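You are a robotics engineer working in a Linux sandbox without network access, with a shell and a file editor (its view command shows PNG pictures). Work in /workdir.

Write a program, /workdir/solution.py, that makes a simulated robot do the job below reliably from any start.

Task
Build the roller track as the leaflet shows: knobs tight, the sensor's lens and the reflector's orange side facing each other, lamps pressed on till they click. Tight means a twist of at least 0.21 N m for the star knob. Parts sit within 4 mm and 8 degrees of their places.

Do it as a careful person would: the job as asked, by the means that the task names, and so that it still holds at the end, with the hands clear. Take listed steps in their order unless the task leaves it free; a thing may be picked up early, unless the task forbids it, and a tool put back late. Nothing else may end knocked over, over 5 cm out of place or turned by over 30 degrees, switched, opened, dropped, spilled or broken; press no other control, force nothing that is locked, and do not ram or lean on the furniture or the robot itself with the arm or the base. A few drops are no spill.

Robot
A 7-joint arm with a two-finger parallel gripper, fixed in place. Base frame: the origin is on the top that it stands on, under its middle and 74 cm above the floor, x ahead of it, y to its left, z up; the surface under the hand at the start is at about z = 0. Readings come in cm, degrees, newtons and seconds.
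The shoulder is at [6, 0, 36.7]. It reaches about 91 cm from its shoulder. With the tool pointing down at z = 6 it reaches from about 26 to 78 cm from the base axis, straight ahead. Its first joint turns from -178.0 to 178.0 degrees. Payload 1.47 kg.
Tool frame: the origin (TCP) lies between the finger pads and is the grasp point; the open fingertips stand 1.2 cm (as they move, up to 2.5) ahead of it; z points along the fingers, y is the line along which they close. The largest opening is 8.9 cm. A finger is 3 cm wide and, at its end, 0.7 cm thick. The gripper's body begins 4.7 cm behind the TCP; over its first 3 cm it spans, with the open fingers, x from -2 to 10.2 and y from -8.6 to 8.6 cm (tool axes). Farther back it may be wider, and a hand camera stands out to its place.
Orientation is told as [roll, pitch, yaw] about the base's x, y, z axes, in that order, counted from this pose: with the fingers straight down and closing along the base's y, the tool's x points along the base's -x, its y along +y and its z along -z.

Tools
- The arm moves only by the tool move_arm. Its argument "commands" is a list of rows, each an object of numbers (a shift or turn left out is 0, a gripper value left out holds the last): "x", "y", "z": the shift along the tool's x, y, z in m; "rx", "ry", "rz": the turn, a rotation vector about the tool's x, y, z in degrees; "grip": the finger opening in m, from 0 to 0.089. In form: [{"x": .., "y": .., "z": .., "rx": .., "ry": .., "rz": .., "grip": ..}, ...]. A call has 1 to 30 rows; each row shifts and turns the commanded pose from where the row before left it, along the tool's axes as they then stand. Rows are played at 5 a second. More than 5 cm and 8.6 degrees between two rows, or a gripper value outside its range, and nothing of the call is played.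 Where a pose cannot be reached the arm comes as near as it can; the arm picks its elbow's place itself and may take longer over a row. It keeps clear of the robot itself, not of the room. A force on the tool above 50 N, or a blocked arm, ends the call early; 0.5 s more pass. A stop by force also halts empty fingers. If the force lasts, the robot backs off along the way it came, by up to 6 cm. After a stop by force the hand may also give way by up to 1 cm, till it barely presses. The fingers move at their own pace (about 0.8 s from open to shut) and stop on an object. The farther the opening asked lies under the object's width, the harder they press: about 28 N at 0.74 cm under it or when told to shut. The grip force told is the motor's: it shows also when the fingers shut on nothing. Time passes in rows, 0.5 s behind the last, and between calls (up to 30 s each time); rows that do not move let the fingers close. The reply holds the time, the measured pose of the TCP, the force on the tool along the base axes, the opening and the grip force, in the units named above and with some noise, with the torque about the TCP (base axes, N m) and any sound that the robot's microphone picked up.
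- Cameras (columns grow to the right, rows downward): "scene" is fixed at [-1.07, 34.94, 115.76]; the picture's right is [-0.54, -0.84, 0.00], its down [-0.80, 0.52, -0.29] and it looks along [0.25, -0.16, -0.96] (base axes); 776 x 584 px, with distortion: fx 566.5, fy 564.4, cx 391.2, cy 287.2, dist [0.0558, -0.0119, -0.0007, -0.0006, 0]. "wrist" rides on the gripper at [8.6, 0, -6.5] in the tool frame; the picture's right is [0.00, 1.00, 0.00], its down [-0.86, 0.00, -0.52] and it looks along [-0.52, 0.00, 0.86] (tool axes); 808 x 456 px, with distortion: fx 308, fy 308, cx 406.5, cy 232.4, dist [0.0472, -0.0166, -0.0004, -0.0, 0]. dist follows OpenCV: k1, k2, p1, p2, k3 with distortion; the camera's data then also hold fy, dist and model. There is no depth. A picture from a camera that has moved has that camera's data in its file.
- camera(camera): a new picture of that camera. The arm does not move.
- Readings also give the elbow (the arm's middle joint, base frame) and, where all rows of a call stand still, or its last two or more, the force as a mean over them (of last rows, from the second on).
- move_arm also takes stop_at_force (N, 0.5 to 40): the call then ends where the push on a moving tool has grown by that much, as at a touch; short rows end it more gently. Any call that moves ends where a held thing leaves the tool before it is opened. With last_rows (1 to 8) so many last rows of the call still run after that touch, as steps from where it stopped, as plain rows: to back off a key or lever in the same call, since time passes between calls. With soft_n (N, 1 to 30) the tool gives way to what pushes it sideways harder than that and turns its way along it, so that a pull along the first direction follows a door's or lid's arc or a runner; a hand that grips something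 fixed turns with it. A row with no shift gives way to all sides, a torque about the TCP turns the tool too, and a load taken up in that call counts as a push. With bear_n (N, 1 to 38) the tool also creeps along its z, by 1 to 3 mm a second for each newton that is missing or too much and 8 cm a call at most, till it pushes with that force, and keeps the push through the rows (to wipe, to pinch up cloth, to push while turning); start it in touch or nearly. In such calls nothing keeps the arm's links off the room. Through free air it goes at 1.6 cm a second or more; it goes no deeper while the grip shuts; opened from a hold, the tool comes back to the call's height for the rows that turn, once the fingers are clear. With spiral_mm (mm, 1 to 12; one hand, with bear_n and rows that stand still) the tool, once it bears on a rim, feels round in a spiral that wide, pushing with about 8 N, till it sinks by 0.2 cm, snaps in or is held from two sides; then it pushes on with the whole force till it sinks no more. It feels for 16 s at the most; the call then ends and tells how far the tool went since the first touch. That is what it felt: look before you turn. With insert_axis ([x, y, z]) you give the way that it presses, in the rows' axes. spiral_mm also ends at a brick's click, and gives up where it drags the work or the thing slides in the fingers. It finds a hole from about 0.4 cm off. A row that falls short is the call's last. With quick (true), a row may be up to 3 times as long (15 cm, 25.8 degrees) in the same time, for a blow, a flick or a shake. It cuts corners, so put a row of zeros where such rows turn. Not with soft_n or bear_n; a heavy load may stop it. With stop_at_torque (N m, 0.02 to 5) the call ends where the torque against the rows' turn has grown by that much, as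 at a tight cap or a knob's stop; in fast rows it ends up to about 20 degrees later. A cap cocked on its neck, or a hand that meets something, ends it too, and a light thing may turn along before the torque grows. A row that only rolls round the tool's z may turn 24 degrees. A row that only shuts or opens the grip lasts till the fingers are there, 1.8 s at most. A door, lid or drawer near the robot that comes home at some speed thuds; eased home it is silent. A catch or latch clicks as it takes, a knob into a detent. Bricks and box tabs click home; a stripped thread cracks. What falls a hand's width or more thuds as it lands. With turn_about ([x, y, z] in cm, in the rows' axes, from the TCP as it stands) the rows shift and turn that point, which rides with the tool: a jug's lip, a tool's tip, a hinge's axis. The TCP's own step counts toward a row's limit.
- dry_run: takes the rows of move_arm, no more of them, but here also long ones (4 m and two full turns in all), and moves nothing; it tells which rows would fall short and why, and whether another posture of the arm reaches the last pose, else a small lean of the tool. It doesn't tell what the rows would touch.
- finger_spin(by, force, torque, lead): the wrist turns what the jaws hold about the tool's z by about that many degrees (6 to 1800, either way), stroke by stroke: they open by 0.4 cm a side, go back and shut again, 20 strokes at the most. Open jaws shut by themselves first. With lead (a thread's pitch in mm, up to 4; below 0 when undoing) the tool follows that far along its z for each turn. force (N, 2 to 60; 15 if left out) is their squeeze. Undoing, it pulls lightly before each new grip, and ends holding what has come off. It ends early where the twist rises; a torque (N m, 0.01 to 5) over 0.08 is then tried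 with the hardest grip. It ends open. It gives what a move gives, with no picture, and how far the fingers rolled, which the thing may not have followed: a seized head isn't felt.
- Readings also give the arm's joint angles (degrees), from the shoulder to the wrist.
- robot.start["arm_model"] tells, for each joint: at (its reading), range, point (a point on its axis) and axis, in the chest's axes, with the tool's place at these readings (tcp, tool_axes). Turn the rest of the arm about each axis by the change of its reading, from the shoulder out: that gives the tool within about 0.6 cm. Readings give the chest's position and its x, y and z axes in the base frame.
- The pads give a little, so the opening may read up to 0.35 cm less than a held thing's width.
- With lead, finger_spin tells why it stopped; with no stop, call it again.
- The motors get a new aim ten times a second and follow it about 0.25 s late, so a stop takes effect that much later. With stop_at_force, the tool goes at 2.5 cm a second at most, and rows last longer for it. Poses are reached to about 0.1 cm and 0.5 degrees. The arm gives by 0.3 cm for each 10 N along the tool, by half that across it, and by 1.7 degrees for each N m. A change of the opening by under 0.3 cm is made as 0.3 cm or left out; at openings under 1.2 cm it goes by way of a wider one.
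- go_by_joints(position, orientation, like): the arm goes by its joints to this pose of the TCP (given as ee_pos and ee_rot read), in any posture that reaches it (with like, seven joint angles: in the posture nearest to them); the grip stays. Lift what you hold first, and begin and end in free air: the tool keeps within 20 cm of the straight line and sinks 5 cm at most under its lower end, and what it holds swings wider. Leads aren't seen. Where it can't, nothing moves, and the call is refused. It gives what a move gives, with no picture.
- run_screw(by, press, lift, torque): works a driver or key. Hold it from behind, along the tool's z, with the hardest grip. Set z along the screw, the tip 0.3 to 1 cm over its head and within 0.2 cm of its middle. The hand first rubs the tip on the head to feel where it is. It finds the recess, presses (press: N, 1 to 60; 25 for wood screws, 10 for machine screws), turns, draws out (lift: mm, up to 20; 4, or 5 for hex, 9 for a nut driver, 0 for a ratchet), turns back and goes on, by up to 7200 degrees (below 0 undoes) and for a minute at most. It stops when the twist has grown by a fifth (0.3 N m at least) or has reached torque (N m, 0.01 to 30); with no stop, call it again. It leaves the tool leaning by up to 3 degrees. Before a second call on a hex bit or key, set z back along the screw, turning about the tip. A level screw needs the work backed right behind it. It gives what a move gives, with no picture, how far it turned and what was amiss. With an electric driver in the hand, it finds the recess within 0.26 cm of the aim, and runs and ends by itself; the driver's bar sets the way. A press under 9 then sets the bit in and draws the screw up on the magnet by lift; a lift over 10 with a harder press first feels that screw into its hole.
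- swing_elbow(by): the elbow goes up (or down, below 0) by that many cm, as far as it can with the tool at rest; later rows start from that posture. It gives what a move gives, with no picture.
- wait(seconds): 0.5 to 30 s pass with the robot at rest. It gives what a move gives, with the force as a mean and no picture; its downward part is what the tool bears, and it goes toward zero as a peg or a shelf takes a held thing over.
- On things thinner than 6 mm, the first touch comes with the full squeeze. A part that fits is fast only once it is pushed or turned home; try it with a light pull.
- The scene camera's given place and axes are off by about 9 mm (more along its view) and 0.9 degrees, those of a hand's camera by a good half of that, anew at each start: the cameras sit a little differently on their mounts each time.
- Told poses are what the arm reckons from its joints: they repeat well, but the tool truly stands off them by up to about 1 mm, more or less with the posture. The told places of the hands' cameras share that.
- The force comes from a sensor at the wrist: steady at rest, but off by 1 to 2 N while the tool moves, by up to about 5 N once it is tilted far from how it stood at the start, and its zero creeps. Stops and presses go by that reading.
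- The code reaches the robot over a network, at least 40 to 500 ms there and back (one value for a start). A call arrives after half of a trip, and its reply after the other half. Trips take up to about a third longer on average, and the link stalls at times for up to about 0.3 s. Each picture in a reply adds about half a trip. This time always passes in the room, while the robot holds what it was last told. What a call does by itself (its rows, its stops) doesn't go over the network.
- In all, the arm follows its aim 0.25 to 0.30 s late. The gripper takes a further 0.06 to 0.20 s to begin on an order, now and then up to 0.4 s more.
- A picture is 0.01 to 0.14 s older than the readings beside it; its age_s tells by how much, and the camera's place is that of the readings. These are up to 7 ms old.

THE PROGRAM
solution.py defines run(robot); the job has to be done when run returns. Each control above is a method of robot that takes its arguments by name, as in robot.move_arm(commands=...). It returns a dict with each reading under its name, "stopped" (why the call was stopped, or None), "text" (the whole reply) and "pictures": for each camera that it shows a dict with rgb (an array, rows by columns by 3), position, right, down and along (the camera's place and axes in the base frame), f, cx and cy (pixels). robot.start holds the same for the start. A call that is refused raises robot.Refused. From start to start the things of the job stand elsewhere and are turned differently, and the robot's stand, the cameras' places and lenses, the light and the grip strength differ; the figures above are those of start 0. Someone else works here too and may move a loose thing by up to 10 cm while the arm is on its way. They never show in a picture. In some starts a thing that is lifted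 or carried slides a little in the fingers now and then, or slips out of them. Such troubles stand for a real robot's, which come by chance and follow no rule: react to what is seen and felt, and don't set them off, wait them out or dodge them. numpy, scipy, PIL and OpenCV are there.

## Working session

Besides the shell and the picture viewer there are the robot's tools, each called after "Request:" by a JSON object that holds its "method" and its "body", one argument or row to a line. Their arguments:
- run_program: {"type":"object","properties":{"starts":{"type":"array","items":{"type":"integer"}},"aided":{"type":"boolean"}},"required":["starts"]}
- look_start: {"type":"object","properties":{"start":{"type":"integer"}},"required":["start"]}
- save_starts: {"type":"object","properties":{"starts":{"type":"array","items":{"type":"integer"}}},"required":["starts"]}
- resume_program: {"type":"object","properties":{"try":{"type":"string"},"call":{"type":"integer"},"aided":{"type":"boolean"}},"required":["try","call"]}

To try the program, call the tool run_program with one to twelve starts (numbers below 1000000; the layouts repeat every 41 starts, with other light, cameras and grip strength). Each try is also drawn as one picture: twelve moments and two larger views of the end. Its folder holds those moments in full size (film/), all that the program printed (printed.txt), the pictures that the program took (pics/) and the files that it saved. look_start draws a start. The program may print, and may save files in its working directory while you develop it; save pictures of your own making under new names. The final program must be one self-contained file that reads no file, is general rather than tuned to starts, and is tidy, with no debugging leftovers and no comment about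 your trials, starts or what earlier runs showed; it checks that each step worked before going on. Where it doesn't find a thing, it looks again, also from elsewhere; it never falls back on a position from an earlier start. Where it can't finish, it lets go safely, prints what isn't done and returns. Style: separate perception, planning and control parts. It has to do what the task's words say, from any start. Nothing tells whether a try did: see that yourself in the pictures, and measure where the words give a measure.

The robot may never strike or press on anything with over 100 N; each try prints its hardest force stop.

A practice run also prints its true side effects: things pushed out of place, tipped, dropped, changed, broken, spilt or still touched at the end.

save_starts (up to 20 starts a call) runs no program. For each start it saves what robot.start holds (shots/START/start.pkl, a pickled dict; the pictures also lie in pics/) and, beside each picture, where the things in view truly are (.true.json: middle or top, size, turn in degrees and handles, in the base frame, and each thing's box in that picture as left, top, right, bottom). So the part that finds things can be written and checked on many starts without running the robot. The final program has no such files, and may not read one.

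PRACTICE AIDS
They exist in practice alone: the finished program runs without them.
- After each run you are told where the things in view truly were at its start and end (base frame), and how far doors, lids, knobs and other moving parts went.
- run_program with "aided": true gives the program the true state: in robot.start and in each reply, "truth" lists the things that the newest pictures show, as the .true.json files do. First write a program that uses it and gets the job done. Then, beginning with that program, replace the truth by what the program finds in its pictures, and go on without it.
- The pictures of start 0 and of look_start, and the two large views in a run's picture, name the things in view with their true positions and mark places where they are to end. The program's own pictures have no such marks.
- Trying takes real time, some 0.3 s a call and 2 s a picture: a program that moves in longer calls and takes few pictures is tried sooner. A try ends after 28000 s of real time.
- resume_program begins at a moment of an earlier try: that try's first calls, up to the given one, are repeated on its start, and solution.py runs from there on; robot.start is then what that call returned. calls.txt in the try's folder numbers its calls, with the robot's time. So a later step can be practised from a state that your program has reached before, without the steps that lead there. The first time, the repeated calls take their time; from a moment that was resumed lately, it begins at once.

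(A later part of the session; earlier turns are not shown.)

```bash
cd /workdir; cat src/a_head.py src/b_geometry.py src/c_shapes.py
```

```text
"""Builds the roller track that the leaflet shows.

Parts of this file: geometry and the shapes of the kit; perception (pictures to poses);
planning (grips, views and free paths); control (the arm); the job itself.
Lengths are in cm. A pose is a 4 x 4 matrix in the robot's base frame.
"""
import collections
import contextlib
import functools
import itertools
import re

import cv2
import numpy as np
from scipy import ndimage
from scipy.sparse.csgraph import dijkstra
from scipy.spatial.transform import Rotation


# ======================================================================================
# Geometry
# ======================================================================================

X, Y, Z = np.eye(3)


def unit(v):
    return v / (np.linalg.norm(v, axis=-1, keepdims=True) + 1e-12)


def spin(axis, degrees):
    """Rotation matrices about coordinate axis 0, 1 or 2."""
    angle = np.radians(degrees)
    i, j = (axis + 1) % 3, (axis + 2) % 3
    matrix = np.zeros(np.shape(angle) + (3, 3))
    matrix[..., axis, axis] = 1
    matrix[..., i, i] = matrix[..., j, j] = np.cos(angle)
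    matrix[..., j, i] = np.sin(angle)
    matrix[..., i, j] = -np.sin(angle)
    return matrix


def pose(position=(0, 0, 0), rotation=np.eye(3)):
    matrix = np.eye(4)
    matrix[:3, :3], matrix[:3, 3] = rotation, position
    return matrix


def turned(axis, degrees):
    return pose(rotation=spin(axis, degrees))


def flat_pose(x, y, yaw, z=0.0):
    return pose((x, y, z), spin(2, yaw))


def inverse(matrix):
    return pose(-matrix[:3, :3].T @ matrix[:3, 3], matrix[:3, :3].T)


def apply(matrix, points):
    return np.asarray(points, float) @ matrix[:3, :3].T + matrix[:3, 3]


def shifted(matrix, by):
    return pose(matrix[:3, 3] + by, matrix[:3, :3])


def nudged(matrix, step):
    """The pose shifted by step[:3] and turned about its origin by the vector step[3:] (rad)."""
    return pose(matrix[:3, 3] + step[:3], Rotation.from_rotvec(step[3:]).as_matrix() @ matrix[:3, :3])


def difference(a, b):
    """The step that nudges pose a into pose b."""
    return np.r_[b[:3, 3] - a[:3, 3], Rotation.from_matrix(b[:3, :3] @ a[:3, :3].T).as_rotvec()]


def apart(a, b):
    """Distance (cm) and angle (degrees) between two poses."""
    step = difference(a, b)
    return np.linalg.norm(step[:3]), np.degrees(np.linalg.norm(step[3:]))


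def between(a, b, shift=1.0, angle=5.0):
    """Poses on the straight way from a (left out) to b, at most shift and angle apart."""
    step = difference(a, b)
    far, turn = apart(a, b)
    count = int(max(1, np.ceil(far / shift), np.ceil(turn / angle)))
    return [nudged(a, step * (i + 1) / count) for i in range(count)]


def angle_between(a, b):
    return np.degrees(np.arccos(np.clip(unit(a) @ unit(b), -1, 1)))


def heading(v):
    return np.degrees(np.arctan2(v[1], v[0]))


def wrapped(degrees):
    return (degrees + 180) % 360 - 180


def aligning(a, b):
    """The smallest rotation that takes direction a to direction b."""
    axis = np.cross(a, b)
    return Rotation.from_rotvec(unit(axis) * np.arctan2(np.linalg.norm(axis), a @ b)).as_matrix()


class Solid:
    """A union of painted boxes and cylinders; a cylinder's axis is its own z."""

    def __init__(self, round_, centre, axes, half, paint):
        self.round, self.centre, self.axes, self.half, self.paint = round_, centre, axes, half, paint

    def fields(self):
        return self.round, self.centre, self.axes, self.half, self.paint

    def __len__(self):
        return len(self.round)

    def __add__(self, other):
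        return union([self, other])

    def __getitem__(self, which):
        return Solid(*(field[which] for field in self.fields()))

    def at(self, matrix):
        return Solid(self.round, apply(matrix, self.centre), matrix[:3, :3] @ self.axes, self.half, self.paint)

    def bounds(self):
        """Lower and upper corners of a box along the axes around each piece."""
        boxy = np.einsum('nij,nj->ni', np.abs(self.axes), self.half)
        along = np.abs(self.axes[:, :, 2])
        rounded = along * self.half[:, 2:] + np.sqrt(np.clip(1 - along ** 2, 0, 1)) * self.half[:, :1]
        reach = np.where(self.round[:, None], rounded, boxy)
        return self.centre - reach, self.centre + reach

    def distance(self, points, limit=3.0):
        """Signed distance of each point from the surface, capped at limit (one or one a point)."""
        flat = points.reshape(-1, 3)
        result = np.broadcast_to(limit, points.shape[:-1]).astype(float).ravel()
        low, high = self.bounds
        margin = result.max()
        close = ((low - margin < flat.max(0)) & (high + margin > flat.min(0))).all(1)
        for i in np.nonzero(close)[0]:
            near = np.nonzero(((flat > low[i] - margin) & (flat < high[i] + margin)).all(1))[0]
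            local = np.abs((flat[near] - self.centre[i]) @ self.axes[i])
            if self.round[i]:
                out = np.c_[np.hypot(local[:, 0], local[:, 1]), local[:, 2]] - self.half[i, 1:]
            else:
                out = local - self.half[i]
            gap = np.sqrt((np.maximum(out, 0) ** 2).sum(1)) + np.minimum(out.max(1), 0)
            result[near] = np.minimum(result[near], gap)
        return result.reshape(points.shape[:-1])

    def cast(self, eye, rays):
        """Where unit rays from eye first hit: depth (inf if not), piece (-1 if not), normal."""
        depth, piece, normal = np.full(len(rays), np.inf), np.full(len(rays), -1), np.zeros_like(rays)
        offset = self.centre - eye
        reach = (self.half ** 2).sum(1)
        span = (offset ** 2).sum(1)
        along = offset @ rays.T
        i, k = np.nonzero((span < reach)[:, None] | ((along > 0) & ((span - reach)[:, None] < along ** 2)))
        if not len(i):
            return depth, piece, normal
        start = -np.einsum('ni,nij->nj', offset, self.axes)[i]
        way = np.einsum('ni,nij->nj', rays[k], self.axes[i])
        way[np.abs(way) < 1e-9] = 1e-9
        middle, spread = -start / way, self.half[i] / np.abs(way)
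        enter, leave = middle - spread, middle + spread
        tube = self.round[i]
        a = (way[tube, :2] ** 2).sum(1)
        b = (start[tube, :2] * way[tube, :2]).sum(1) / a
        root = b * b - ((start[tube, :2] ** 2).sum(1) - self.half[i[tube], 0] ** 2) / a
        root = np.sign(root) * np.sqrt(np.abs(root))
        enter[tube, :2], leave[tube, :2] = (-b - root)[:, None], (-b + root)[:, None]
        first = enter.max(1)
        hits = np.nonzero((first < leave.min(1)) & (first > 0))[0]
        hits = hits[np.argsort(first[hits], kind='stable')]
        hits = hits[np.unique(k[hits], return_index=True)[1]]
        face = enter[hits].argmax(1)
        local = -np.eye(3)[face] * np.sign(way[hits])
        side = tube[hits] & (face < 2)
        local[side] = unit((start[hits] + first[hits, None] * way[hits])[side] * (1, 1, 0))
        depth[k[hits]], piece[k[hits]] = first[hits], i[hits]
        normal[k[hits]] = np.einsum('nij,nj->ni', self.axes[i[hits]], local)
        return depth, piece, normal

    def outline(self, eye, spacing):
        """Points and tangents on all edges, and on the cylinders' flanks as seen from eye."""
        points, tangents = [], []
        for tube, centre, axes, half in zip(self.round, self.centre, self.axes, self.half):
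            if tube:
                count = int(max(8, 2 * np.pi * half[0] / spacing))
                ring = spin(2, np.arange(count) * 360 / count)
                local = [ring[:, :, 0] * half[0] + end * half[2] * Z for end in (-1, 1)]
                way = [ring[:, :, 1]] * 2
                seen_from = (eye - centre) @ axes
                spread = np.degrees(np.arccos(min(1, half[0] / (np.hypot(*seen_from[:2]) + 1e-9))))
                steps = spaced(half[2], spacing)[:, None] * Z
                for side in (-1, 1):
                    local.append(spin(2, heading(seen_from) + side * spread)[:, 0] * half[0] + steps)
                    way.append(np.broadcast_to(Z, steps.shape))
            else:
                local, way = [], []
                for axis in range(3):
                    steps = spaced(half[axis], spacing)[:, None] * np.eye(3)[axis]
                    corners = np.roll([(0, 1, 1), (0, 1, -1), (0, -1, 1), (0, -1, -1)], axis, 1) * half
                    local.append((corners[:, None] + steps).reshape(-1, 3))
                    way.append(np.broadcast_to(np.eye(3)[axis], local[-1].shape))
            points.append(np.concatenate(local) @ axes.T + centre)
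            tangents.append(np.concatenate(way) @ axes.T)
        return np.concatenate(points), np.concatenate(tangents)

    def skin(self, spacing):
        """Points on the outer surface, with their normals and paints."""
        points, normals, paints = [], [], []
        for tube, centre, axes, half, paint in zip(*self.fields()):
            local, out = [], []
            steps = [np.linspace(-h, h, int(np.ceil(2 * h / spacing)) + 1) for h in half]
            if tube:
                count = int(max(8, 2 * np.pi * half[0] / spacing))
                ring = spin(2, np.arange(count) * 360 / count)[:, :, 0]
                local.append((ring * half[0] + steps[2][:, None, None] * Z).reshape(-1, 3))
                out.append(np.tile(ring, (len(steps[2]), 1)))
            for axis in ((2,) if tube else range(3)):
                for side in (-1, 1):
                    grid = [[side * half[i]] if i == axis else steps[i] for i in range(3)]
                    face = np.stack(np.meshgrid(*grid), -1).reshape(-1, 3)
                    local.append(face[np.hypot(face[:, 0], face[:, 1]) < half[0]] if tube else face)
                    out.append(np.broadcast_to(side * np.eye(3)[axis], local[-1].shape))
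            points.append(np.concatenate(local) @ axes.T + centre)
            normals.append(np.concatenate(out) @ axes.T)
            paints.append(np.full(len(points[-1]), paint))
        points, normals, paints = map(np.concatenate, (points, normals, paints))
        outer = self.distance(points + 0.02 * normals) > 0.01
        return points[outer], normals[outer], paints[outer]


def spaced(half, spacing):
    count = int(max(1, round(2 * half / spacing)))
    return ((np.arange(count) + 0.5) / count * 2 - 1) * half


def union(solids):
    return Solid(*(np.concatenate(field) for field in zip(*(solid.fields() for solid in solids))))


def box(xs, ys, zs, paint):
    ends = np.array([xs, ys, zs], float)
    half = np.abs(ends[:, 1] - ends[:, 0]) / 2
    return Solid(np.array([False]), ends.mean(1)[None], np.eye(3)[None], half[None], np.array([paint]))


def rod(radius, zs, paint, at=(0, 0)):
    centre = np.array([[at[0], at[1], np.mean(zs)]], float)
    half = np.array([[radius, radius, abs(zs[1] - zs[0]) / 2]])
    return Solid(np.array([True]), centre, np.eye(3)[None], half, np.array([paint]))


def around(middle, half):
    return middle - half, middle + half


# ======================================================================================
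# The shapes of the kit, its holders and the hand
# ======================================================================================

BLUE, CYAN, YELLOW, ORANGE, RED, GREEN, WOOD, PAPER, BLACK, WHITE, METAL, PLAIN, BRIGHT, SHINY = range(14)

# The frame's x points to the lamp's side, its y from the end stop to the first roller.
FRAME_TOP = 6.2
ROLLER_SLOTS = 17.85 - 4.6 * np.arange(8)
STOP_SLOT = -18.52
STUDS = [(x, y) for x in (10.0, -10.0) for y in (15.2, -11.8)]
STUD_TOP = 7.3
SOCKET_X, SOCKET_Y = 12.55, -3.95
POST, POST_SEAT = (13.7, 6.0), 11.2
RAIL_PLATE = 0.3
RACK_SLOTS = 4.18 * np.arange(8) - 16.0
RACK_STOP, RACK_FLOOR, RACK_AXLE = 16.7, 0.8, 2.4
BOARD_TOP = 1.2
PEGS = [(-12.0 + 7.5 * i, 3.0) for i in range(4)]
HOLDERS = [(-11.5, -3.0), (-4.5, -3.0)]
LAMP_HEIGHT = 3.5
KNOB_TORQUE, KNOB_LEAD = 0.3, 1.25
LAMP_PUSH = 32
WIDE = 8.9


def socket_shape(x, y, zs, paint):
    walls = []
    for side in (-1, 1):
        walls.append(box((x + side * 0.58, x + side * 1.25), around(y, 1.25), zs, paint))
        walls.append(box(around(x, 0.58), (y + side * 0.58, y + side * 1.25), zs, paint))
    return union(walls)


def frame_shape():
    pieces = []
    cuts = [-20.45, *around(STOP_SLOT, 0.28)]
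    cuts += [edge for slot in ROLLER_SLOTS[::-1] for edge in around(slot, 0.6)] + [20.45]
    length = around(0, 20.45)
    for side in (-1, 1):
        strip = (7.8 * side, 9.0 * side)
        pieces += [box(strip, cuts[i:i + 2], (5.0, FRAME_TOP), BLUE) for i in range(0, len(cuts), 2)]
        pieces += [box(strip, (cuts[2], 20.45), (3.7, 5.0), BLUE), box(strip, cuts[:2], (3.0, 5.0), BLUE),
                   box(strip, (cuts[2], -17.0), (3.0, 3.7), BLUE), box(strip, (-20.45, -17.0), (2.5, 3.0), BLUE),
                   box((9.0 * side, 11.3 * side), length, (4.2, FRAME_TOP), BLUE),
                   box((9.0 * side, 9.8 * side), length, (0.3, 4.2), BLUE),
                   box((9.0 * side, 12.0 * side), length, (0.0, 0.3), BLUE),
                   socket_shape(SOCKET_X * side, SOCKET_Y, (3.7, FRAME_TOP), BLUE)]
    pieces += [box((-9.0, 9.0), around(y, 0.97), (0.0, 2.15), METAL) for y in (-15.0, 0.0, 15.0)]
    pieces += [rod(0.3, (FRAME_TOP, STUD_TOP), METAL, stud) for stud in STUDS]
    pieces += [box((11.3, 15.6), around(POST[1], 2.0), (5.2, FRAME_TOP), BLUE),
               rod(0.75, (FRAME_TOP, 10.2), BLACK, POST), rod(1.86, (10.2, POST_SEAT), BLACK, POST),
               rod(0.9, (POST_SEAT, POST_SEAT + 0.65), BLACK, POST)]
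    return union(pieces)


def rack_shape():
    cuts = [-18.0] + [edge for slot in RACK_SLOTS for edge in around(slot, 0.55)] + [RACK_STOP - 0.4]
    pieces = [box((-18.0, 18.1), (-9.45, 9.45), (0, RACK_FLOOR), WOOD)]
    for side in (-1, 1):
        wall = (7.65 * side, 9.45 * side)
        pieces += [box(cuts[i:i + 2], wall, (2.1, 3.0), WOOD) for i in range(0, len(cuts), 2)]
        pieces += [box((cuts[0], cuts[-1]), wall, (RACK_FLOOR, 2.1), WOOD),
                   box((15.3, cuts[-1]), (4.9 * side, 7.65 * side), (RACK_FLOOR, 3.0), WOOD),
                   box((17.1, 18.1), (4.9 * side, 9.45 * side), (RACK_FLOOR, 3.0), WOOD)]
    return union(pieces)


def board_shape():
    pieces = [box((-15.0, 15.0), (-5.5, 5.5), (0, BOARD_TOP), WOOD)]
    pieces += [rod(0.27, (BOARD_TOP, 2.1), WOOD, peg) for peg in PEGS]
    pieces += [socket_shape(x, y, (BOARD_TOP, 2.8), WOOD) for x, y in HOLDERS]
    return union(pieces)


def roller_shape(paint):
    return union([rod(1.25, (-7.15, 7.15), paint), rod(0.3, (-8.8, 8.8), METAL),
                  rod(1.22, (7.15, 7.3), BLACK), rod(1.22, (-7.3, -7.15), BLACK)])


def stop_shape():
    stripes = (-3.5, -2.45, -1.05, 1.05, 2.45, 3.5)
    return union([box((-0.2, 0.2), (-8.8, 8.8), stripes[i:i + 2], WHITE if i % 2 else RED) for i in range(5)])


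def rail_shape():
    """The origin lies on the underside, midway between the holes; the wall is on the +x side."""
    holes = [rod(0.5, (-0.01, RAIL_PLATE + 0.01), PLAIN, (0, y)) for y in (-13.5, 13.5)]
    return union([box((-1.25, 1.95), (-18.7, 18.7), (0, RAIL_PLATE), YELLOW),
                  box((1.95, 2.25), (-18.7, 18.7), (0, 2.37), YELLOW), *holes])


def hand_tip(opening):
    """How far the fingertips stand ahead of the TCP."""
    return np.sqrt(5.5 ** 2 - (opening / 2 - 0.9) ** 2) - 3.0


def finger_shapes(opening, grow=0.0):
    """Each finger is a stair of blocks: half width, reach out from the pad's face, and distance behind the tip."""
    tip = hand_tip(opening)
    stair = ((1.55, 0, 0.65, 0, 4.0), (0.95, 0.65, 1.2, 0.8, 4.0), (1.4, 0.2, 1.65, 3.3, 7.0), (1.1, 1.65, 2.3, 4.3, 8.5),
             (1.1, 2.3, 3.0, 4.95, 8.5), (1.1, 3.0, 4.8, 5.6, 8.5))
    return union([box(around(0, half + grow), (side * (opening / 2 + near - grow), side * (opening / 2 + far + grow)),
                      (tip - end, tip - start + grow), BLACK) for half, near, far, start, end in stair for side in (-1, 1)])


PALM = union([box((-2.0, 2.8), (-5.2, 5.2), (-7.7, -4.7), BLACK), box((-3.75, 3.75), (-5.2, 5.2), (-16.0, -7.7), WHITE),
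              box((-5.8, -3.3), (-2.5, 2.5), (-12.0, -8.0), BLACK), box((7.2, 10.9), (-1.4, 1.4), (-10.0, -6.3), BLACK),
              box((3.75, 9.0), (-1.4, 1.4), (-16.0, -9.0), BLACK), box((-1.5, 1.5), (-6.5, -3.8), (-18.0, -15.0), BLACK),
              rod(4.0, (-25.0, -16.0), WHITE)])
FRAME, RACK, BOARD = frame_shape(), rack_shape(), board_shape()
MAST = (-11.0, 17.0)
PEDESTAL = union([box((-15.0, 13.9), (-13.1, 21.3), (6.7, 10.1), BLACK), rod(13.0, (0.0, 6.7), BLACK),
                  rod(4.0, (10.1, 120.0), BLACK, MAST)])
LEAFLET = (box((0.0, 0.3), (-21.0, 21.0), (0.0, 30.2), PAPER).at(pose((0, 0, 0.3), spin(1, 30)))
           + box((0.5, 17.0), (-21.0, 21.0), (0.0, 0.4), BLACK))
BENCH = np.array([42.0, 60.0])
WALL = box((41.5, 60.0), (-150.0, 150.0), (0.0, 200.0), PLAIN)


class Kind:
    """A kind of part: its shape, the ways it can rest, and the paints by which it is spotted.

    A round part turns into itself about its own z; a long one has a bar (half width, half length,
    heights of its middle) by which it is spotted, and lies along y in its rests. A mark is the paint
    that tells its front.
    """

    def __init__(self, name, count, shape, cues, rests, round_=False, bar=None, mark=None):
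        self.name, self.count, self.shape, self.cues = name, count, shape, cues
        self.round, self.bar, self.mark = round_, bar, mark
        low, high = shape.bounds
        self.middle, self.size = (low.min(0) + high.max(0)) / 2, high.max(0) - low.min(0)
        self.points, self.normals, self.paints = shape.skin(0.9 if bar else 0.55)
        core = np.r_[self.points, self.points - 0.6 * self.normals, self.points - 1.2 * self.normals]
        depths = -shape.distance(core)
        self.core, self.depths = core[depths > -0.02], depths[depths > -0.02]
        self.rests = [self.resting(rotation) for rotation in rests]

    def resting(self, rotation):
        """The pose with these axes whose middle lies over the origin and whose foot is on the ground."""
        middle = rotation @ self.middle
        return pose((-middle[0], -middle[1], -self.foot(pose(rotation=rotation))), rotation)

    def foot(self, place):
        return self.shape.at(place).bounds[0][:, 2].min()


def head_on_stem(*head):
    return union([box(around(0, 0.48), around(0, 0.48), (0, 4.85), METAL), *head])


def lamp_shape(paint, top):
    return union([rod(1.86, (0, 0.8), BLACK), rod(1.84, (0.8, LAMP_HEIGHT), paint), top])


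UPRIGHT, LYING, UPSIDE_DOWN = np.eye(3), spin(0, 90), spin(0, 180)
ON_A_SIDE = [LYING @ spin(2, turn) for turn in (0, 90, 180, 270)]

STEEL_ROLLER = Kind('steel roller', 6, roller_shape(METAL), [SHINY], [LYING], True, (1.25, 7.3, (1.25, 2.4, 4.5, 7.0)))
BRAKE_ROLLER = Kind('brake roller', 2, roller_shape(ORANGE), [ORANGE], [LYING], True, (1.25, 7.2, (1.25, 2.4, 4.5, 7.0)))
END_STOP = Kind('end stop', 1, stop_shape(), [RED], [UPRIGHT, spin(1, 90)], bar=(0.6, 8.8, (0.4, 4.3, 7.0)))
RAIL = Kind('guide rail', 2, rail_shape(), [YELLOW], [UPRIGHT, spin(1, 90), spin(1, 212)], bar=(1.7, 18.7, (0.8, 4.0, 7.5)))
KNOB = Kind('star knob', 4, rod(0.81, (0, 2.58), BLACK) + rod(1.48, (2.58, 3.87), BLACK), [BLACK],
            [UPRIGHT, LYING, UPSIDE_DOWN], True)
SENSOR = Kind('sensor', 1, head_on_stem(box(around(0, 1.06), around(0, 0.98), (4.85, 8.0), CYAN),
                                        rod(0.6, (1.06, 1.2), RED).at(pose((0, 0, 6.4), spin(1, 90)))),
              [CYAN], [UPRIGHT, *ON_A_SIDE, UPSIDE_DOWN], mark=RED)
REFLECTOR = Kind('reflector', 1, head_on_stem(box(around(0, 0.57), around(0, 1.58), (4.85, 8.0), WHITE),
                                              box((0.57, 0.61), around(0, 1.4), (5.02, 7.82), ORANGE)),
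                 [BRIGHT, ORANGE], [UPRIGHT, *ON_A_SIDE, UPSIDE_DOWN], mark=ORANGE)
GREEN_LAMP = Kind('green lamp', 1, lamp_shape(GREEN, rod(0.9, (LAMP_HEIGHT, LAMP_HEIGHT + 0.6), BLACK)), [GREEN],
                  [UPRIGHT, LYING, UPSIDE_DOWN], True)
RED_LAMP = Kind('red lamp', 1, lamp_shape(RED, rod(1.86, (LAMP_HEIGHT, LAMP_HEIGHT + 0.15), BLACK)), [RED],
                [UPRIGHT, LYING, UPSIDE_DOWN], True)
KINDS = [RAIL, BRAKE_ROLLER, END_STOP, STEEL_ROLLER, GREEN_LAMP, SENSOR, RED_LAMP, REFLECTOR, KNOB]


class Step:
    """A step of the leaflet: where a part goes in the frame's axes, and how it is fixed there.

    The part first meets the frame entry cm above its place; the hand may lean by so many degrees.
    """

    def __init__(self, name, kind, position, rotation, entry, lean, fixing='laid'):
        self.name, self.kind, self.place = name, kind, pose(position, rotation)
        self.entry, self.lean, self.fixing = entry, lean, fixing


def leaflet_steps():
    steps = [Step(f'roller {i + 1}', STEEL_ROLLER if i < 6 else BRAKE_ROLLER, (0, y, 5.3), spin(1, 90), 1.2, 42)
             for i, y in enumerate(ROLLER_SLOTS)]
    steps.append(Step('end stop', END_STOP, (0, STOP_SLOT, 6.5), spin(2, 90), 3.2, 42))
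    steps += [Step(f'{side} guide rail', RAIL, (x, 1.7, FRAME_TOP), spin(2, turn), 1.1, 42)
              for side, x, turn in (('far', 10, 180), ('near', -10, 0))]
    steps += [Step(f'star knob {i + 1}', KNOB, (x, y, FRAME_TOP + RAIL_PLATE), UPRIGHT, 0.8, 1, 'screwed')
              for i, (x, y) in enumerate(STUDS)]
    return steps + [Step('reflector', REFLECTOR, (SOCKET_X, SOCKET_Y, 4.2), spin(2, 180), 2.0, 42),
                    Step('sensor', SENSOR, (-SOCKET_X, SOCKET_Y, 4.2), UPRIGHT, 2.0, 42),
                    Step('green lamp', GREEN_LAMP, (*POST, POST_SEAT), UPRIGHT, 0.65, 1, 'clicked'),
                    Step('red lamp', RED_LAMP, (*POST, POST_SEAT + LAMP_HEIGHT + 0.1), UPRIGHT, 0.6, 1, 'clicked')]


STEPS = leaflet_steps()
TRACK = union([step.kind.shape.at(step.place) for step in STEPS])
```

```bash
cd /workdir; cat src/f_scene.py src/g_kinematics.py src/h_routes.py
```

```text
# ======================================================================================
# Perception: what is known to be where
# ======================================================================================

RESTING = stiffness_of((1, 1, 0.06), (1, 1, 10))


class Part:
    def __init__(self, kind, place, score):
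        self.kind, self.pose, self.score = kind, place, score
        self.step = None
        self.front_known = kind.mark is None
        self.doubted = self.trusted = self.clear = False

    def solid(self):
        return self.kind.shape.at(self.pose)

    def middle(self):
        return apply(self.pose, self.kind.middle)


def facing(kind, place, views):
    """The pose turned about the stem so that the mark is where the views show it, and whether they leave no doubt."""
    front = (kind.paints == kind.mark) & (kind.normals[:, 0] > 0.9)
    options = [place @ turned(2, turn) for turn in range(0, 360, 90 if kind is SENSOR else 180)]
    votes = np.zeros(len(options))
    for (i, option), view in itertools.product(enumerate(options), views):
        points = apply(option, kind.points[front])
        weight, like = view.testimony(points, kind.mark)
        votes[i] += np.mean(weight * ramp(unit(view.eye - points) @ option[:3, 0], 0.1, 0.5) * (like - 0.35))
    second, first = np.sort(votes)[-2:]
    return options[votes.argmax()], first - second > 0.15


def misfit(step, place, frame):
    """How far (cm, degrees) a part's pose is from its place in the track."""
    kind, goal = step.kind, frame @ step.place
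    far = np.linalg.norm(apply(place, kind.middle) - apply(goal, kind.middle))
    if kind.round:
        turn = angle_between(place[:3, 2], goal[:3, 2])
        return far, min(turn, 180 - turn) if kind.bar else turn
    return far, min(apart(place, goal @ turned(2, turn))[1] for turn in ((0, 180) if kind is END_STOP else (0,)))


def sits(step, place, frame):
    far, turn = misfit(step, place, frame)
    return far < 0.35 and turn < 6


class Scene:
    """The frame, the furniture and the parts, as the pictures have shown them."""

    def __init__(self, frame):
        self.frame = frame
        self.backdrop = self.furniture = FRAME.at(frame) + PEDESTAL
        self.rack = None
        self.parts = []

    def solid(self, *without):
        return union([self.furniture] + [part.solid() for part in self.parts if part not in without])

    def obstacles(self, *without):
        return self.solid(*without) + WALL.at(self.frame)

    def loose(self, kind=None):
        return [part for part in self.parts if part.step is None and kind in (None, part.kind)]

    def fitted(self, step):
        return next((part for part in self.parts if part.step is step), None)

    def missing(self, kind):
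        return kind.count - sum(part.kind is kind for part in self.parts)

    def prepare(self, views, *without):
        fitted = [part.solid() for part in self.parts if part.step and part not in without]
        for view in views:
            view.learn_backdrop(union([self.backdrop] + fitted))

    def find_furniture(self, views):
        self.backdrop = union([FRAME.at(self.frame), PEDESTAL, LEAFLET.at(find_leaflet(self.frame, views))])
        self.prepare(views)
        plot = Plot(self.frame, *(BENCH - 2))
        wood = plot.evidence(views, WOOD, 1.0)
        laden = ndimage.grey_closing(np.maximum(wood, plot.evidence(views, ORANGE, 1.8)), 9)
        self.rack = find_holder(RACK, 18, 9.45, laden, plot, views, self.backdrop)
        wood *= RACK.at(self.rack).distance(plot.points(0.5)) > 2
        board = find_holder(BOARD, 15, 5.5, wood, plot, views, self.backdrop)
        self.furniture = union([self.backdrop, RACK.at(self.rack), BOARD.at(board)])

    def search(self, views, forgotten, spot=None, slopes=(0,)):
        """Drops some parts, then looks for all that are missing: about a spot, or on the whole bench."""
        self.parts = [part for part in self.parts if part not in forgotten]
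        self.prepare(views)
        plot = Plot(self.frame, *(BENCH - 2)) if spot is None else Plot(pose(spot * (1, 1, 0)), 30, 30)
        for kind in KINDS:
            if self.missing(kind):
                hints = [part.pose for part in forgotten if part.kind is kind] + rack_places(kind, self.rack)
                hints += [self.frame @ step.place for step in STEPS if step.kind is kind]
                for place, score in find_parts(kind, self.missing(kind), plot, views, self.solid(), hints, slopes):
                    part = self.made_out(Part(kind, place, score), views)
                    part.trusted = any(old.kind is kind and np.linalg.norm(old.middle() - part.middle()) < 0.4
                                       for old in forgotten if old.doubted)
                    self.parts.append(part)

    def displaced(self, views):
        """The fitted parts that the views do not show in their places."""
        found = []
        for part in self.parts:
            good = [view for view in views if part.step and self.exposure(part, view) > 0.4]
            if len(good) > 1:
                self.prepare(good, part)
                place, score = judged(part.kind, part.pose, good, self.solid(part), loose(part.kind, part.pose), (4, 3, 2))
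                if score < 0.2 or not sits(part.step, place, self.frame):
                    found.append(part)
        return found

    def made_out(self, part, views):
        """Settles which way a newly found part faces."""
        if part.kind.mark is not None:
            place, part.front_known = facing(part.kind, part.pose, views)
            part.pose, part.score = judged(part.kind, place, nearest_views(views, part.middle(), 5), self.solid(part),
                                           RESTING, (3, 2, 2))
        return part

    def exposure(self, part, view):
        """The share of a part's near side that a view can show."""
        points = apply(part.pose, part.kind.points)
        points = points[((view.eye - points) * (part.kind.normals @ part.pose[:3, :3].T)).sum(1) > 0][::2]
        depth = (self.solid(part) + view.fingers()).cast(view.eye, unit(points - view.eye))[0]
        return np.mean(view.shows(view.project(points)) & (depth > np.linalg.norm(points - view.eye, axis=1) - 0.3))

    def refitted(self, part, view):
        """A resting part's pose and score by one close view."""
        fits = [judged(part.kind, part.pose, [view], self.solid(part), RESTING, reaches)
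                for reaches in ((4, 3, 2, 2), (12, 8, 5, 3, 2, 2))]
        return fits[0] if fits[0][1] > fits[1][1] - 0.05 else fits[1]

    def strays(self, view, target):
        """The loose parts about a target that a view does not show where they were."""
        near = [part for part in self.loose() if part is not target and not part.trusted
                and part.solid().distance(target.middle()[None], 20)[0] < 16 and self.exposure(part, view) > 0.6]
        return [part for part in near if self.refitted(part, view)[1] < 0.2]

    def held_pose(self, part, grip, view):
        """Where a view shows the part in the fingers: the tool's pose in the part's axes, and a score."""
        start = view.tool @ inverse(grip.tool)
        stiffness = stiffness_of((0.6, 0.04, 0.4), (0.7, 8, 0.7), view.tool[:3, :3])
        fits = [fit(part.kind.shape, start, [view], self.solid(part), stiffness, reaches, 4.0, grip.point)
                for reaches in ((5, 3, 2, 2), (28, 18, 12, 8, 5, 3, 2, 2))]
        place, score = fits[0] if fits[0][1] > fits[1][1] - 0.05 else fits[1]
        return inverse(place) @ view.tool, score

    def frame_near(self, step, views, held):
        """The frame's pose as close views have it about a step's place; this takes out the arm's own error."""
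        others = union([part.solid() for part in self.parts if part.step] + [held])
        place, score = fit(FRAME, self.frame, views, others, stiffness_of((0.15, 0.15, 0.05), (0.1, 0.1, 0.15)),
                           (5, 3, 2, 2), 4.0, step.place[:3, 3])
        return place if score > 0.2 else self.frame


# ======================================================================================
# Planning: the arm's postures
# ======================================================================================

SHOULDER = np.array([6.0, 0.0, 36.7])
UPPER_ARM, FOREARM, HAND = np.array([[5.25, 0, 29.3], [-7.75, 0, 34.25], [-7.6, 0, 24.68]])
JOINT_RANGE = np.array([[-175, 175], [-116, 118], [-175, 175], [-3, 175], [-175, 175], [-95, 178], [-175, 175]])
FLANGE = np.diag([-1.0, -1.0, 1.0])
DOWN = np.diag([-1.0, 1.0, -1.0])
HAND_BALLS = np.array([[0, 0, 0, 3], [0, -3.5, -7, 3.5], [0, 3.5, -7, 3.5], [0, 0, -13, 5], [0, 0, -19, 4],
                       [0, 0, -25, 4], [9, 0, -8.3, 2.6]])


def limbs(joints):
    """Elbow, wrist, TCP, and the axes of the forearm and of the tool, for joint angles."""
    q = np.moveaxis(joints, -1, 0)
    upper = spin(2, q[0]) @ spin(1, q[1]) @ spin(2, q[2])
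    fore = upper @ spin(1, q[3])
    hand = fore @ spin(2, q[4]) @ spin(1, q[5])
    elbow = SHOULDER + upper @ UPPER_ARM
    wrist = elbow + fore @ FOREARM
    return elbow, wrist, wrist + hand @ HAND, fore, hand @ spin(2, q[6]) @ FLANGE


def tool_at(joints):
    _, _, tcp, _, axes = limbs(joints)
    return pose(tcp, axes)


def postures(tool):
    """All joint angles that reach a pose, in steps of the last joint."""
    last = np.arange(-174.0, 175.0, 2.0)
    hand = tool[:3, :3] @ FLANGE @ spin(2, -last)
    span = tool[:3, 3] - hand @ HAND - SHOULDER
    line = unit(span)
    upper_length, fore_length = np.linalg.norm(UPPER_ARM), np.linalg.norm(FOREARM)
    cosine = ((span ** 2).sum(1) - upper_length ** 2 - fore_length ** 2) / (2 * upper_length * fore_length)
    bend = np.degrees(np.arccos(np.clip(cosine, -1, 1)) + np.arctan2(*UPPER_ARM[::2]) - np.arctan2(*FOREARM[::2]))
    flat = UPPER_ARM + spin(1, bend) @ FOREARM
    lean = np.degrees(np.arctan2(flat[:, 0], flat[:, 2]))
    along = (line * hand[:, :, 1]).sum(1)
    across = hand[:, :, 1] - along[:, None] * line
    share = -along / (np.tan(np.radians(bend - lean)) * np.linalg.norm(across, axis=1) + 1e-9)
    valid = (np.abs(cosine) < 0.985) & (np.abs(share) <= 1)
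    last, hand, line, bend, lean, across, share = (a[valid] for a in (last, hand, line, bend, lean, unit(across), share))
    found = []
    for side in (1, -1):
        out = share[:, None] * across + side * np.sqrt(1 - share ** 2)[:, None] * np.cross(line, across)
        upper = np.stack([out, np.cross(line, out), line], 2) @ spin(1, -lean)
        wrist = np.swapaxes(upper @ spin(1, bend), 1, 2) @ hand
        for flip in (1, -1):
            angles = np.degrees([np.arctan2(flip * upper[:, 1, 2], flip * upper[:, 0, 2]),
                                 flip * np.arccos(np.clip(upper[:, 2, 2], -1, 1)),
                                 np.arctan2(flip * upper[:, 2, 1], -flip * upper[:, 2, 0]),
                                 np.arctan2(-wrist[:, 0, 1], wrist[:, 1, 1]),
                                 np.arctan2(-wrist[:, 2, 0], wrist[:, 2, 2])])
            found.append(np.c_[angles[:3].T, bend, angles[3:].T, last])
    found = np.concatenate(found)
    return found[joint_room(found).min(1) > 3]


def to_segment(points, a, b):
    along = np.clip(((points - a) * (b - a)).sum(-1) / ((b - a) ** 2).sum(-1), 0, 1)
    return np.linalg.norm(points - a - along[..., None] * (b - a), axis=-1)


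def carried(joints, points):
    """Where points given in the tool's axes are, in each posture."""
    _, _, tcp, _, axes = limbs(joints)
    return tcp[..., None, :] + points @ np.swapaxes(axes, -1, -2)


def trunk_gap(joints, points=HAND_BALLS[:, :3], radii=HAND_BALLS[:, 3]):
    """How far balls that ride on the tool stay from the arm's column, shoulder and upper arm."""
    ends = (SHOULDER * (1, 1, 0), SHOULDER + 7.5 * spin(2, joints[..., 0])[..., None, :, 1], limbs(joints)[0][..., None, :])
    centres = carried(joints, points)
    return np.min([(to_segment(centres, SHOULDER, end) - radii).min(-1) for end in ends], 0) - 5.4


def joint_room(joints):
    return np.minimum(joints - JOINT_RANGE[:, 0], JOINT_RANGE[:, 1] - joints)


def possible(joints):
    elbow, wrist = limbs(joints)[:2]
    from_mast = to_segment(np.array(MAST), elbow[..., :2], wrist[..., :2])
    return (joint_room(joints).min(-1) > 2.5) & (trunk_gap(joints) > 1.8) & (from_mast > 14.5)


def offsets(a, b):
    """The small steps from TCPs and axes a to those of b; a radian counts as 20 cm."""
    turn = b[1] @ np.swapaxes(a[1], -1, -2)
    return np.concatenate([b[0] - a[0], 10 * (turn[..., (2, 0, 1), (1, 2, 0)] - turn[..., (1, 2, 0), (2, 0, 1)])], -1)


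def slopes_at(joints):
    """How the tool moves for a degree of each joint."""
    here, beside = (limbs(joints[..., None, :] + step)[2::2] for step in (0.0, 0.1 * np.eye(7)))
    return np.swapaxes(offsets(here, beside), -1, -2) * 10


def nimbleness(joints):
    """How freely postures let the tool move in every way: about 0.3 as a rule, 0 where the arm is singular."""
    return np.degrees(np.linalg.svd(slopes_at(joints), compute_uv=False)[..., -1]) / 20


def strain(joints):
    """How awkward postures are: elbow aside or behind, limbs twisted, joints near their limits, hand near the trunk."""
    elbow, wrist = limbs(joints)[:2]
    line = unit(wrist - SHOULDER)
    aside = unit(np.cross(Z, line))
    swing = np.degrees(np.arctan2(((elbow - SHOULDER) * aside).sum(-1),
                                  ((elbow - SHOULDER) * np.cross(line, aside)).sum(-1)))
    return ((swing / 25) ** 2 + (np.clip(25 - joint_room(joints), 0, None) ** 2).sum(-1) / 200
            + (joints[..., 2] / 90) ** 2 + (joints[..., 4] / 110) ** 2 + np.clip(-elbow[..., 0] / 8, 0, None) ** 2
            + np.clip(2.5 - trunk_gap(joints) / 2.5, 0, None) ** 2)


def posture(tool, near=None):
    """The easiest posture for a pose (close to near, if given) and its strain; None if there is none."""
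    options = postures(tool)
    options = options[possible(options)]
    if not len(options):
        return None, np.inf
    effort = strain(options)
    best = np.argmin(effort + (0 if near is None else ((options - near) ** 2).sum(1) / 60 ** 2))
    return options[best], effort[best]


def easy_postures(tool, near=None):
    """A few unlike postures for a pose with their strains, the easiest first; a wrist twisted unlike near's counts."""
    options = postures(tool)
    options = options[possible(options)]
    efforts, found = strain(options) + (0 if near is None else ((options[:, 4] - near[4]) / 43) ** 2), []
    while len(options) and len(found) < 3:
        found.append((options[efforts.argmin()], efforts.min()))
        unlike = np.abs(options - found[-1][0]).max(1) > 35
        options, efforts = options[unlike], efforts[unlike]
    return found


def slide(joints, path):
    """The postures that the arm passes when rows lead it along poses; None if it would fall short."""
    passed = [joints]
    for before, after in zip([tool_at(joints)] + path, path):
        for tool in between(before, after, 1.5, 5.0):
            for _ in range(4):
                slopes, miss = slopes_at(joints), offsets(limbs(joints)[2::2], (tool[:3, 3], tool[:3, :3]))
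                joints = joints + slopes.T @ np.linalg.solve(slopes @ slopes.T + 1e-4 * np.eye(6), miss)
                if np.linalg.norm(miss) < 0.2:
                    break
            else:
                return None
            passed.append(joints)
    passed = np.array(passed)
    return passed if possible(passed[1:]).all() else None


def pointing(yaw, tilt=0.0, roll=0.0):
    """Tool axes with the camera on the side of yaw; tilt swings the fingers toward that side."""
    return spin(2, yaw + 180) @ spin(1, tilt) @ spin(0, roll) @ DOWN


# ======================================================================================
# Planning: free room, and routes through it
# ======================================================================================

PALM_SKIN = PALM.skin(1.6)[0]
NO_POINTS = np.zeros((0, 3))


@functools.lru_cache(maxsize=None)
def finger_skin(opening, spacing):
    fingers = finger_shapes(opening)
    pads = np.abs(fingers.centre[:, 2] - hand_tip(opening)) < 3
    return np.r_[fingers[pads].skin(spacing)[0], fingers[~pads].skin(2 * spacing)[0]]


def along(path, shift=0.8):
    """All poses on the straight ways from each pose of a path to the next."""
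    return path[:1] + [step for before, after in zip(path, path[1:]) for step in between(before, after, shift)]


class Room:
    """The free room between the table and the obstacles on it."""

    def __init__(self, obstacles):
        self.obstacles = obstacles

    def gaps(self, points, limit=2.0):
        return np.minimum(self.obstacles.distance(points, limit), points[..., 2] + 0.25)

    def swept(self, poses, points, limit=2.0):
        """For each pose, the least gap left by points that ride on it."""
        poses = np.array(poses)
        return self.gaps(poses[:, None, :3, 3] + points @ np.swapaxes(poses[:, :3, :3], 1, 2), limit).min(1)

    def hand_gap(self, poses, opening):
        """The least gap of the fingers; the palm has to keep farther off."""
        gap = self.swept(poses, finger_skin(round(opening, 1), 0.5), 1.0).min()
        return gap if gap < 0 else min(gap, self.swept(poses[::2] + poses[-1:], PALM_SKIN).min() - 0.7)

    def limb_gaps(self, joints):
        elbow, wrist = limbs(joints)[:2]
        balls = [wrist + share * (elbow - wrist) for share in np.linspace(0, 1, 6)] + [carried(joints, -25 * Z[None])[:, 0]]
        return self.gaps(np.stack(balls, 1), 12.0).min(1) - 6.5

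    def leeway(self, joints, opening, load):
        """For each posture: the least gap to the things about, and to the arm itself."""
        own = np.minimum(trunk_gap(joints), trunk_gap(joints, load, 1.0) if len(load) else np.inf)
        points = carried(joints, np.r_[finger_skin(round(opening, 1), 1.2), PALM_SKIN[::3], load])
        return np.minimum(self.gaps(points, 3.0).min(1), self.limb_gaps(joints)), own

    def route(self, start, goal, opening, load=NO_POINTS, shunned=()):
        """Postures that lead from start to goal on straight joint lines, as low as is safe; None if none are found."""
        ends = np.array([start, goal])
        end_gaps, end_own = self.leeway(ends, opening, load)

        def free(joints):
            """Near its ends a route may be tighter than elsewhere. A laden arm keeps off singular postures."""
            gaps, own = self.leeway(joints, opening, load)
            away = np.linalg.norm(limbs(joints)[2][:, None] - limbs(ends)[2], axis=2)
            turned_away = np.abs(joints[:, None] - ends).max(2)
            good = ((gaps >= np.minimum(2.5, (end_gaps - 0.4 + 0.15 * away).min(1)))
                    & (own >= np.minimum(3.5, (end_own - 0.4 + 0.02 * turned_away).min(1))))
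            fine = possible(joints) & (nimbleness(joints) > 0.1 if len(load) else True)
            for other in shunned:
                fine &= np.abs(joints - other).max(1) > 15
            return good & (fine | (turned_away.min(1) < 15))

        @functools.lru_cache(maxsize=None)
        def passable(i, j):
            line = np.linspace(nodes[i], nodes[j], int(np.abs(nodes[i] - nodes[j]).max() / 2) + 2)
            return free(line[::5]).all() and free(line).all()

        nodes, chance = ends, np.random.default_rng(len(shunned))
        for attempt in range(5):
            lengths = leg_lengths(nodes)
            for _ in range(250):
                before, path = dijkstra(lengths, indices=0, return_predecessors=True)[1], [1]
                while path[0] > 0:
                    path.insert(0, before[path[0]])
                if path[0] < 0:
                    break
                blocked = next((leg for leg in zip(path, path[1:]) if not passable(*sorted(leg))), None)
                if blocked is None:
                    return list(nodes[path[1:]])
                lengths[blocked] = lengths[blocked[::-1]] = np.inf
            more = waypoints(start, goal) if attempt == 0 else (
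                nodes[chance.integers(len(nodes), size=(60, 2))].mean(1) + chance.normal(0, 22, (60, 7)))
            nodes = np.r_[nodes, more[possible(more) & free(more)]]
        return None


def leg_lengths(nodes):
    """The cost of going from each posture to each other: the tool's way, the joints' turn and a stop."""
    tcp, middle = limbs(nodes)[2], limbs((nodes[:, None] + nodes) / 2)[2]
    way = np.linalg.norm(middle - tcp, axis=2)
    return way + way.T + np.abs(nodes[:, None] - nodes).max(2) / 8 + 6


def waypoints(start, goal):
    """Postures above the ends of a route, drawn in or let out, and between them."""
    found = []
    for joints, height, pull in itertools.product((start, goal), (14, 20, 27, 36), (0, 0.6)):
        tool = tool_at(joints)
        out = tool[:3, 3] * (1, 1, 0)
        near = posture(shifted(tool, Z * max(3, height - tool[2, 3]) + pull * (44 * unit(out) - out)), joints)[0]
        found.append(joints if near is None else near)
    found = np.array(found)
    return np.r_[found, (found[:8] + found[8:]) / 2]


def hops(start, goal, bend):
    """Splits a joint line so that no hop bends off the straight way by more than bend cm, or twice as many degrees."""
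    first, middle, last = (tool_at(joints) for joints in (start, (start + goal) / 2, goal))
    far, turn = apart(middle, nudged(first, difference(first, last) / 2))
    if far < bend and turn < 2 * bend and np.abs(goal - start).max() < 150:
        return [goal]
    return hops(start, (start + goal) / 2, bend) + hops((start + goal) / 2, goal, bend)


def survey_poses(frame, turn=0):
    """Poses from which the hand's camera sees the whole bench."""
    for azimuth, far in zip((100, 80, 60, 42, 22, 8, -10, -28, -45, -62, -80, -100), itertools.cycle((False, True))):
        yaw = heading(frame[:3, 0]) + azimuth + turn
        yield pose(spin(2, yaw) @ X * (56 if far else 40) + 38 * Z, pointing(yaw, 28 if far else 16))


def calibration_poses(frame):
    """Poses over the frame that differ by a roll of the last joint alone."""
    spot = apply(frame, (4, 0, 25))
    joints = posture(pose(spot, pointing(heading(spot - SHOULDER))))[0]
    return [np.r_[joints[:6], roll] for roll in (-135, -45, 45, 135)]


def viewing_postures(spot, seat, room, start, turn=0):
    """Postures from which the hand's camera sees a spot from above and from all sides that it can."""
    outward, found = heading(spot - SHOULDER) + turn, []
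    sides = [[(outward + side + more, tilt) for more, tilt in ((0, 0), (-25, 0), (25, 0), (0, 12))] for side in (-80, 0, 80)]
    above = [(outward + more, tilt) for tilt in (31, 18) for more in (0, -50, 50)]
    behind = [(outward + more, tilt) for tilt in (58, 48) for more in (0, -30, 30)]
    for choices in [above, *sides, behind]:
        for distance, (yaw, tilt) in itertools.product((25, 32, 40), choices):
            axes = pointing(yaw, tilt)
            tool = pose(spot - axes @ (seat[:3, 3] + seat[:3, 2] * distance), axes)
            if room.swept([tool], np.r_[finger_skin(WIDE, 1.2), PALM_SKIN], 4.0)[0] > 3.5:
                joints, effort = posture(tool, found[-1] if found else start)
                if effort < 12 and room.limb_gaps(joints[None])[0] > 3:
                    found.append(joints)
                    break
    return found
```

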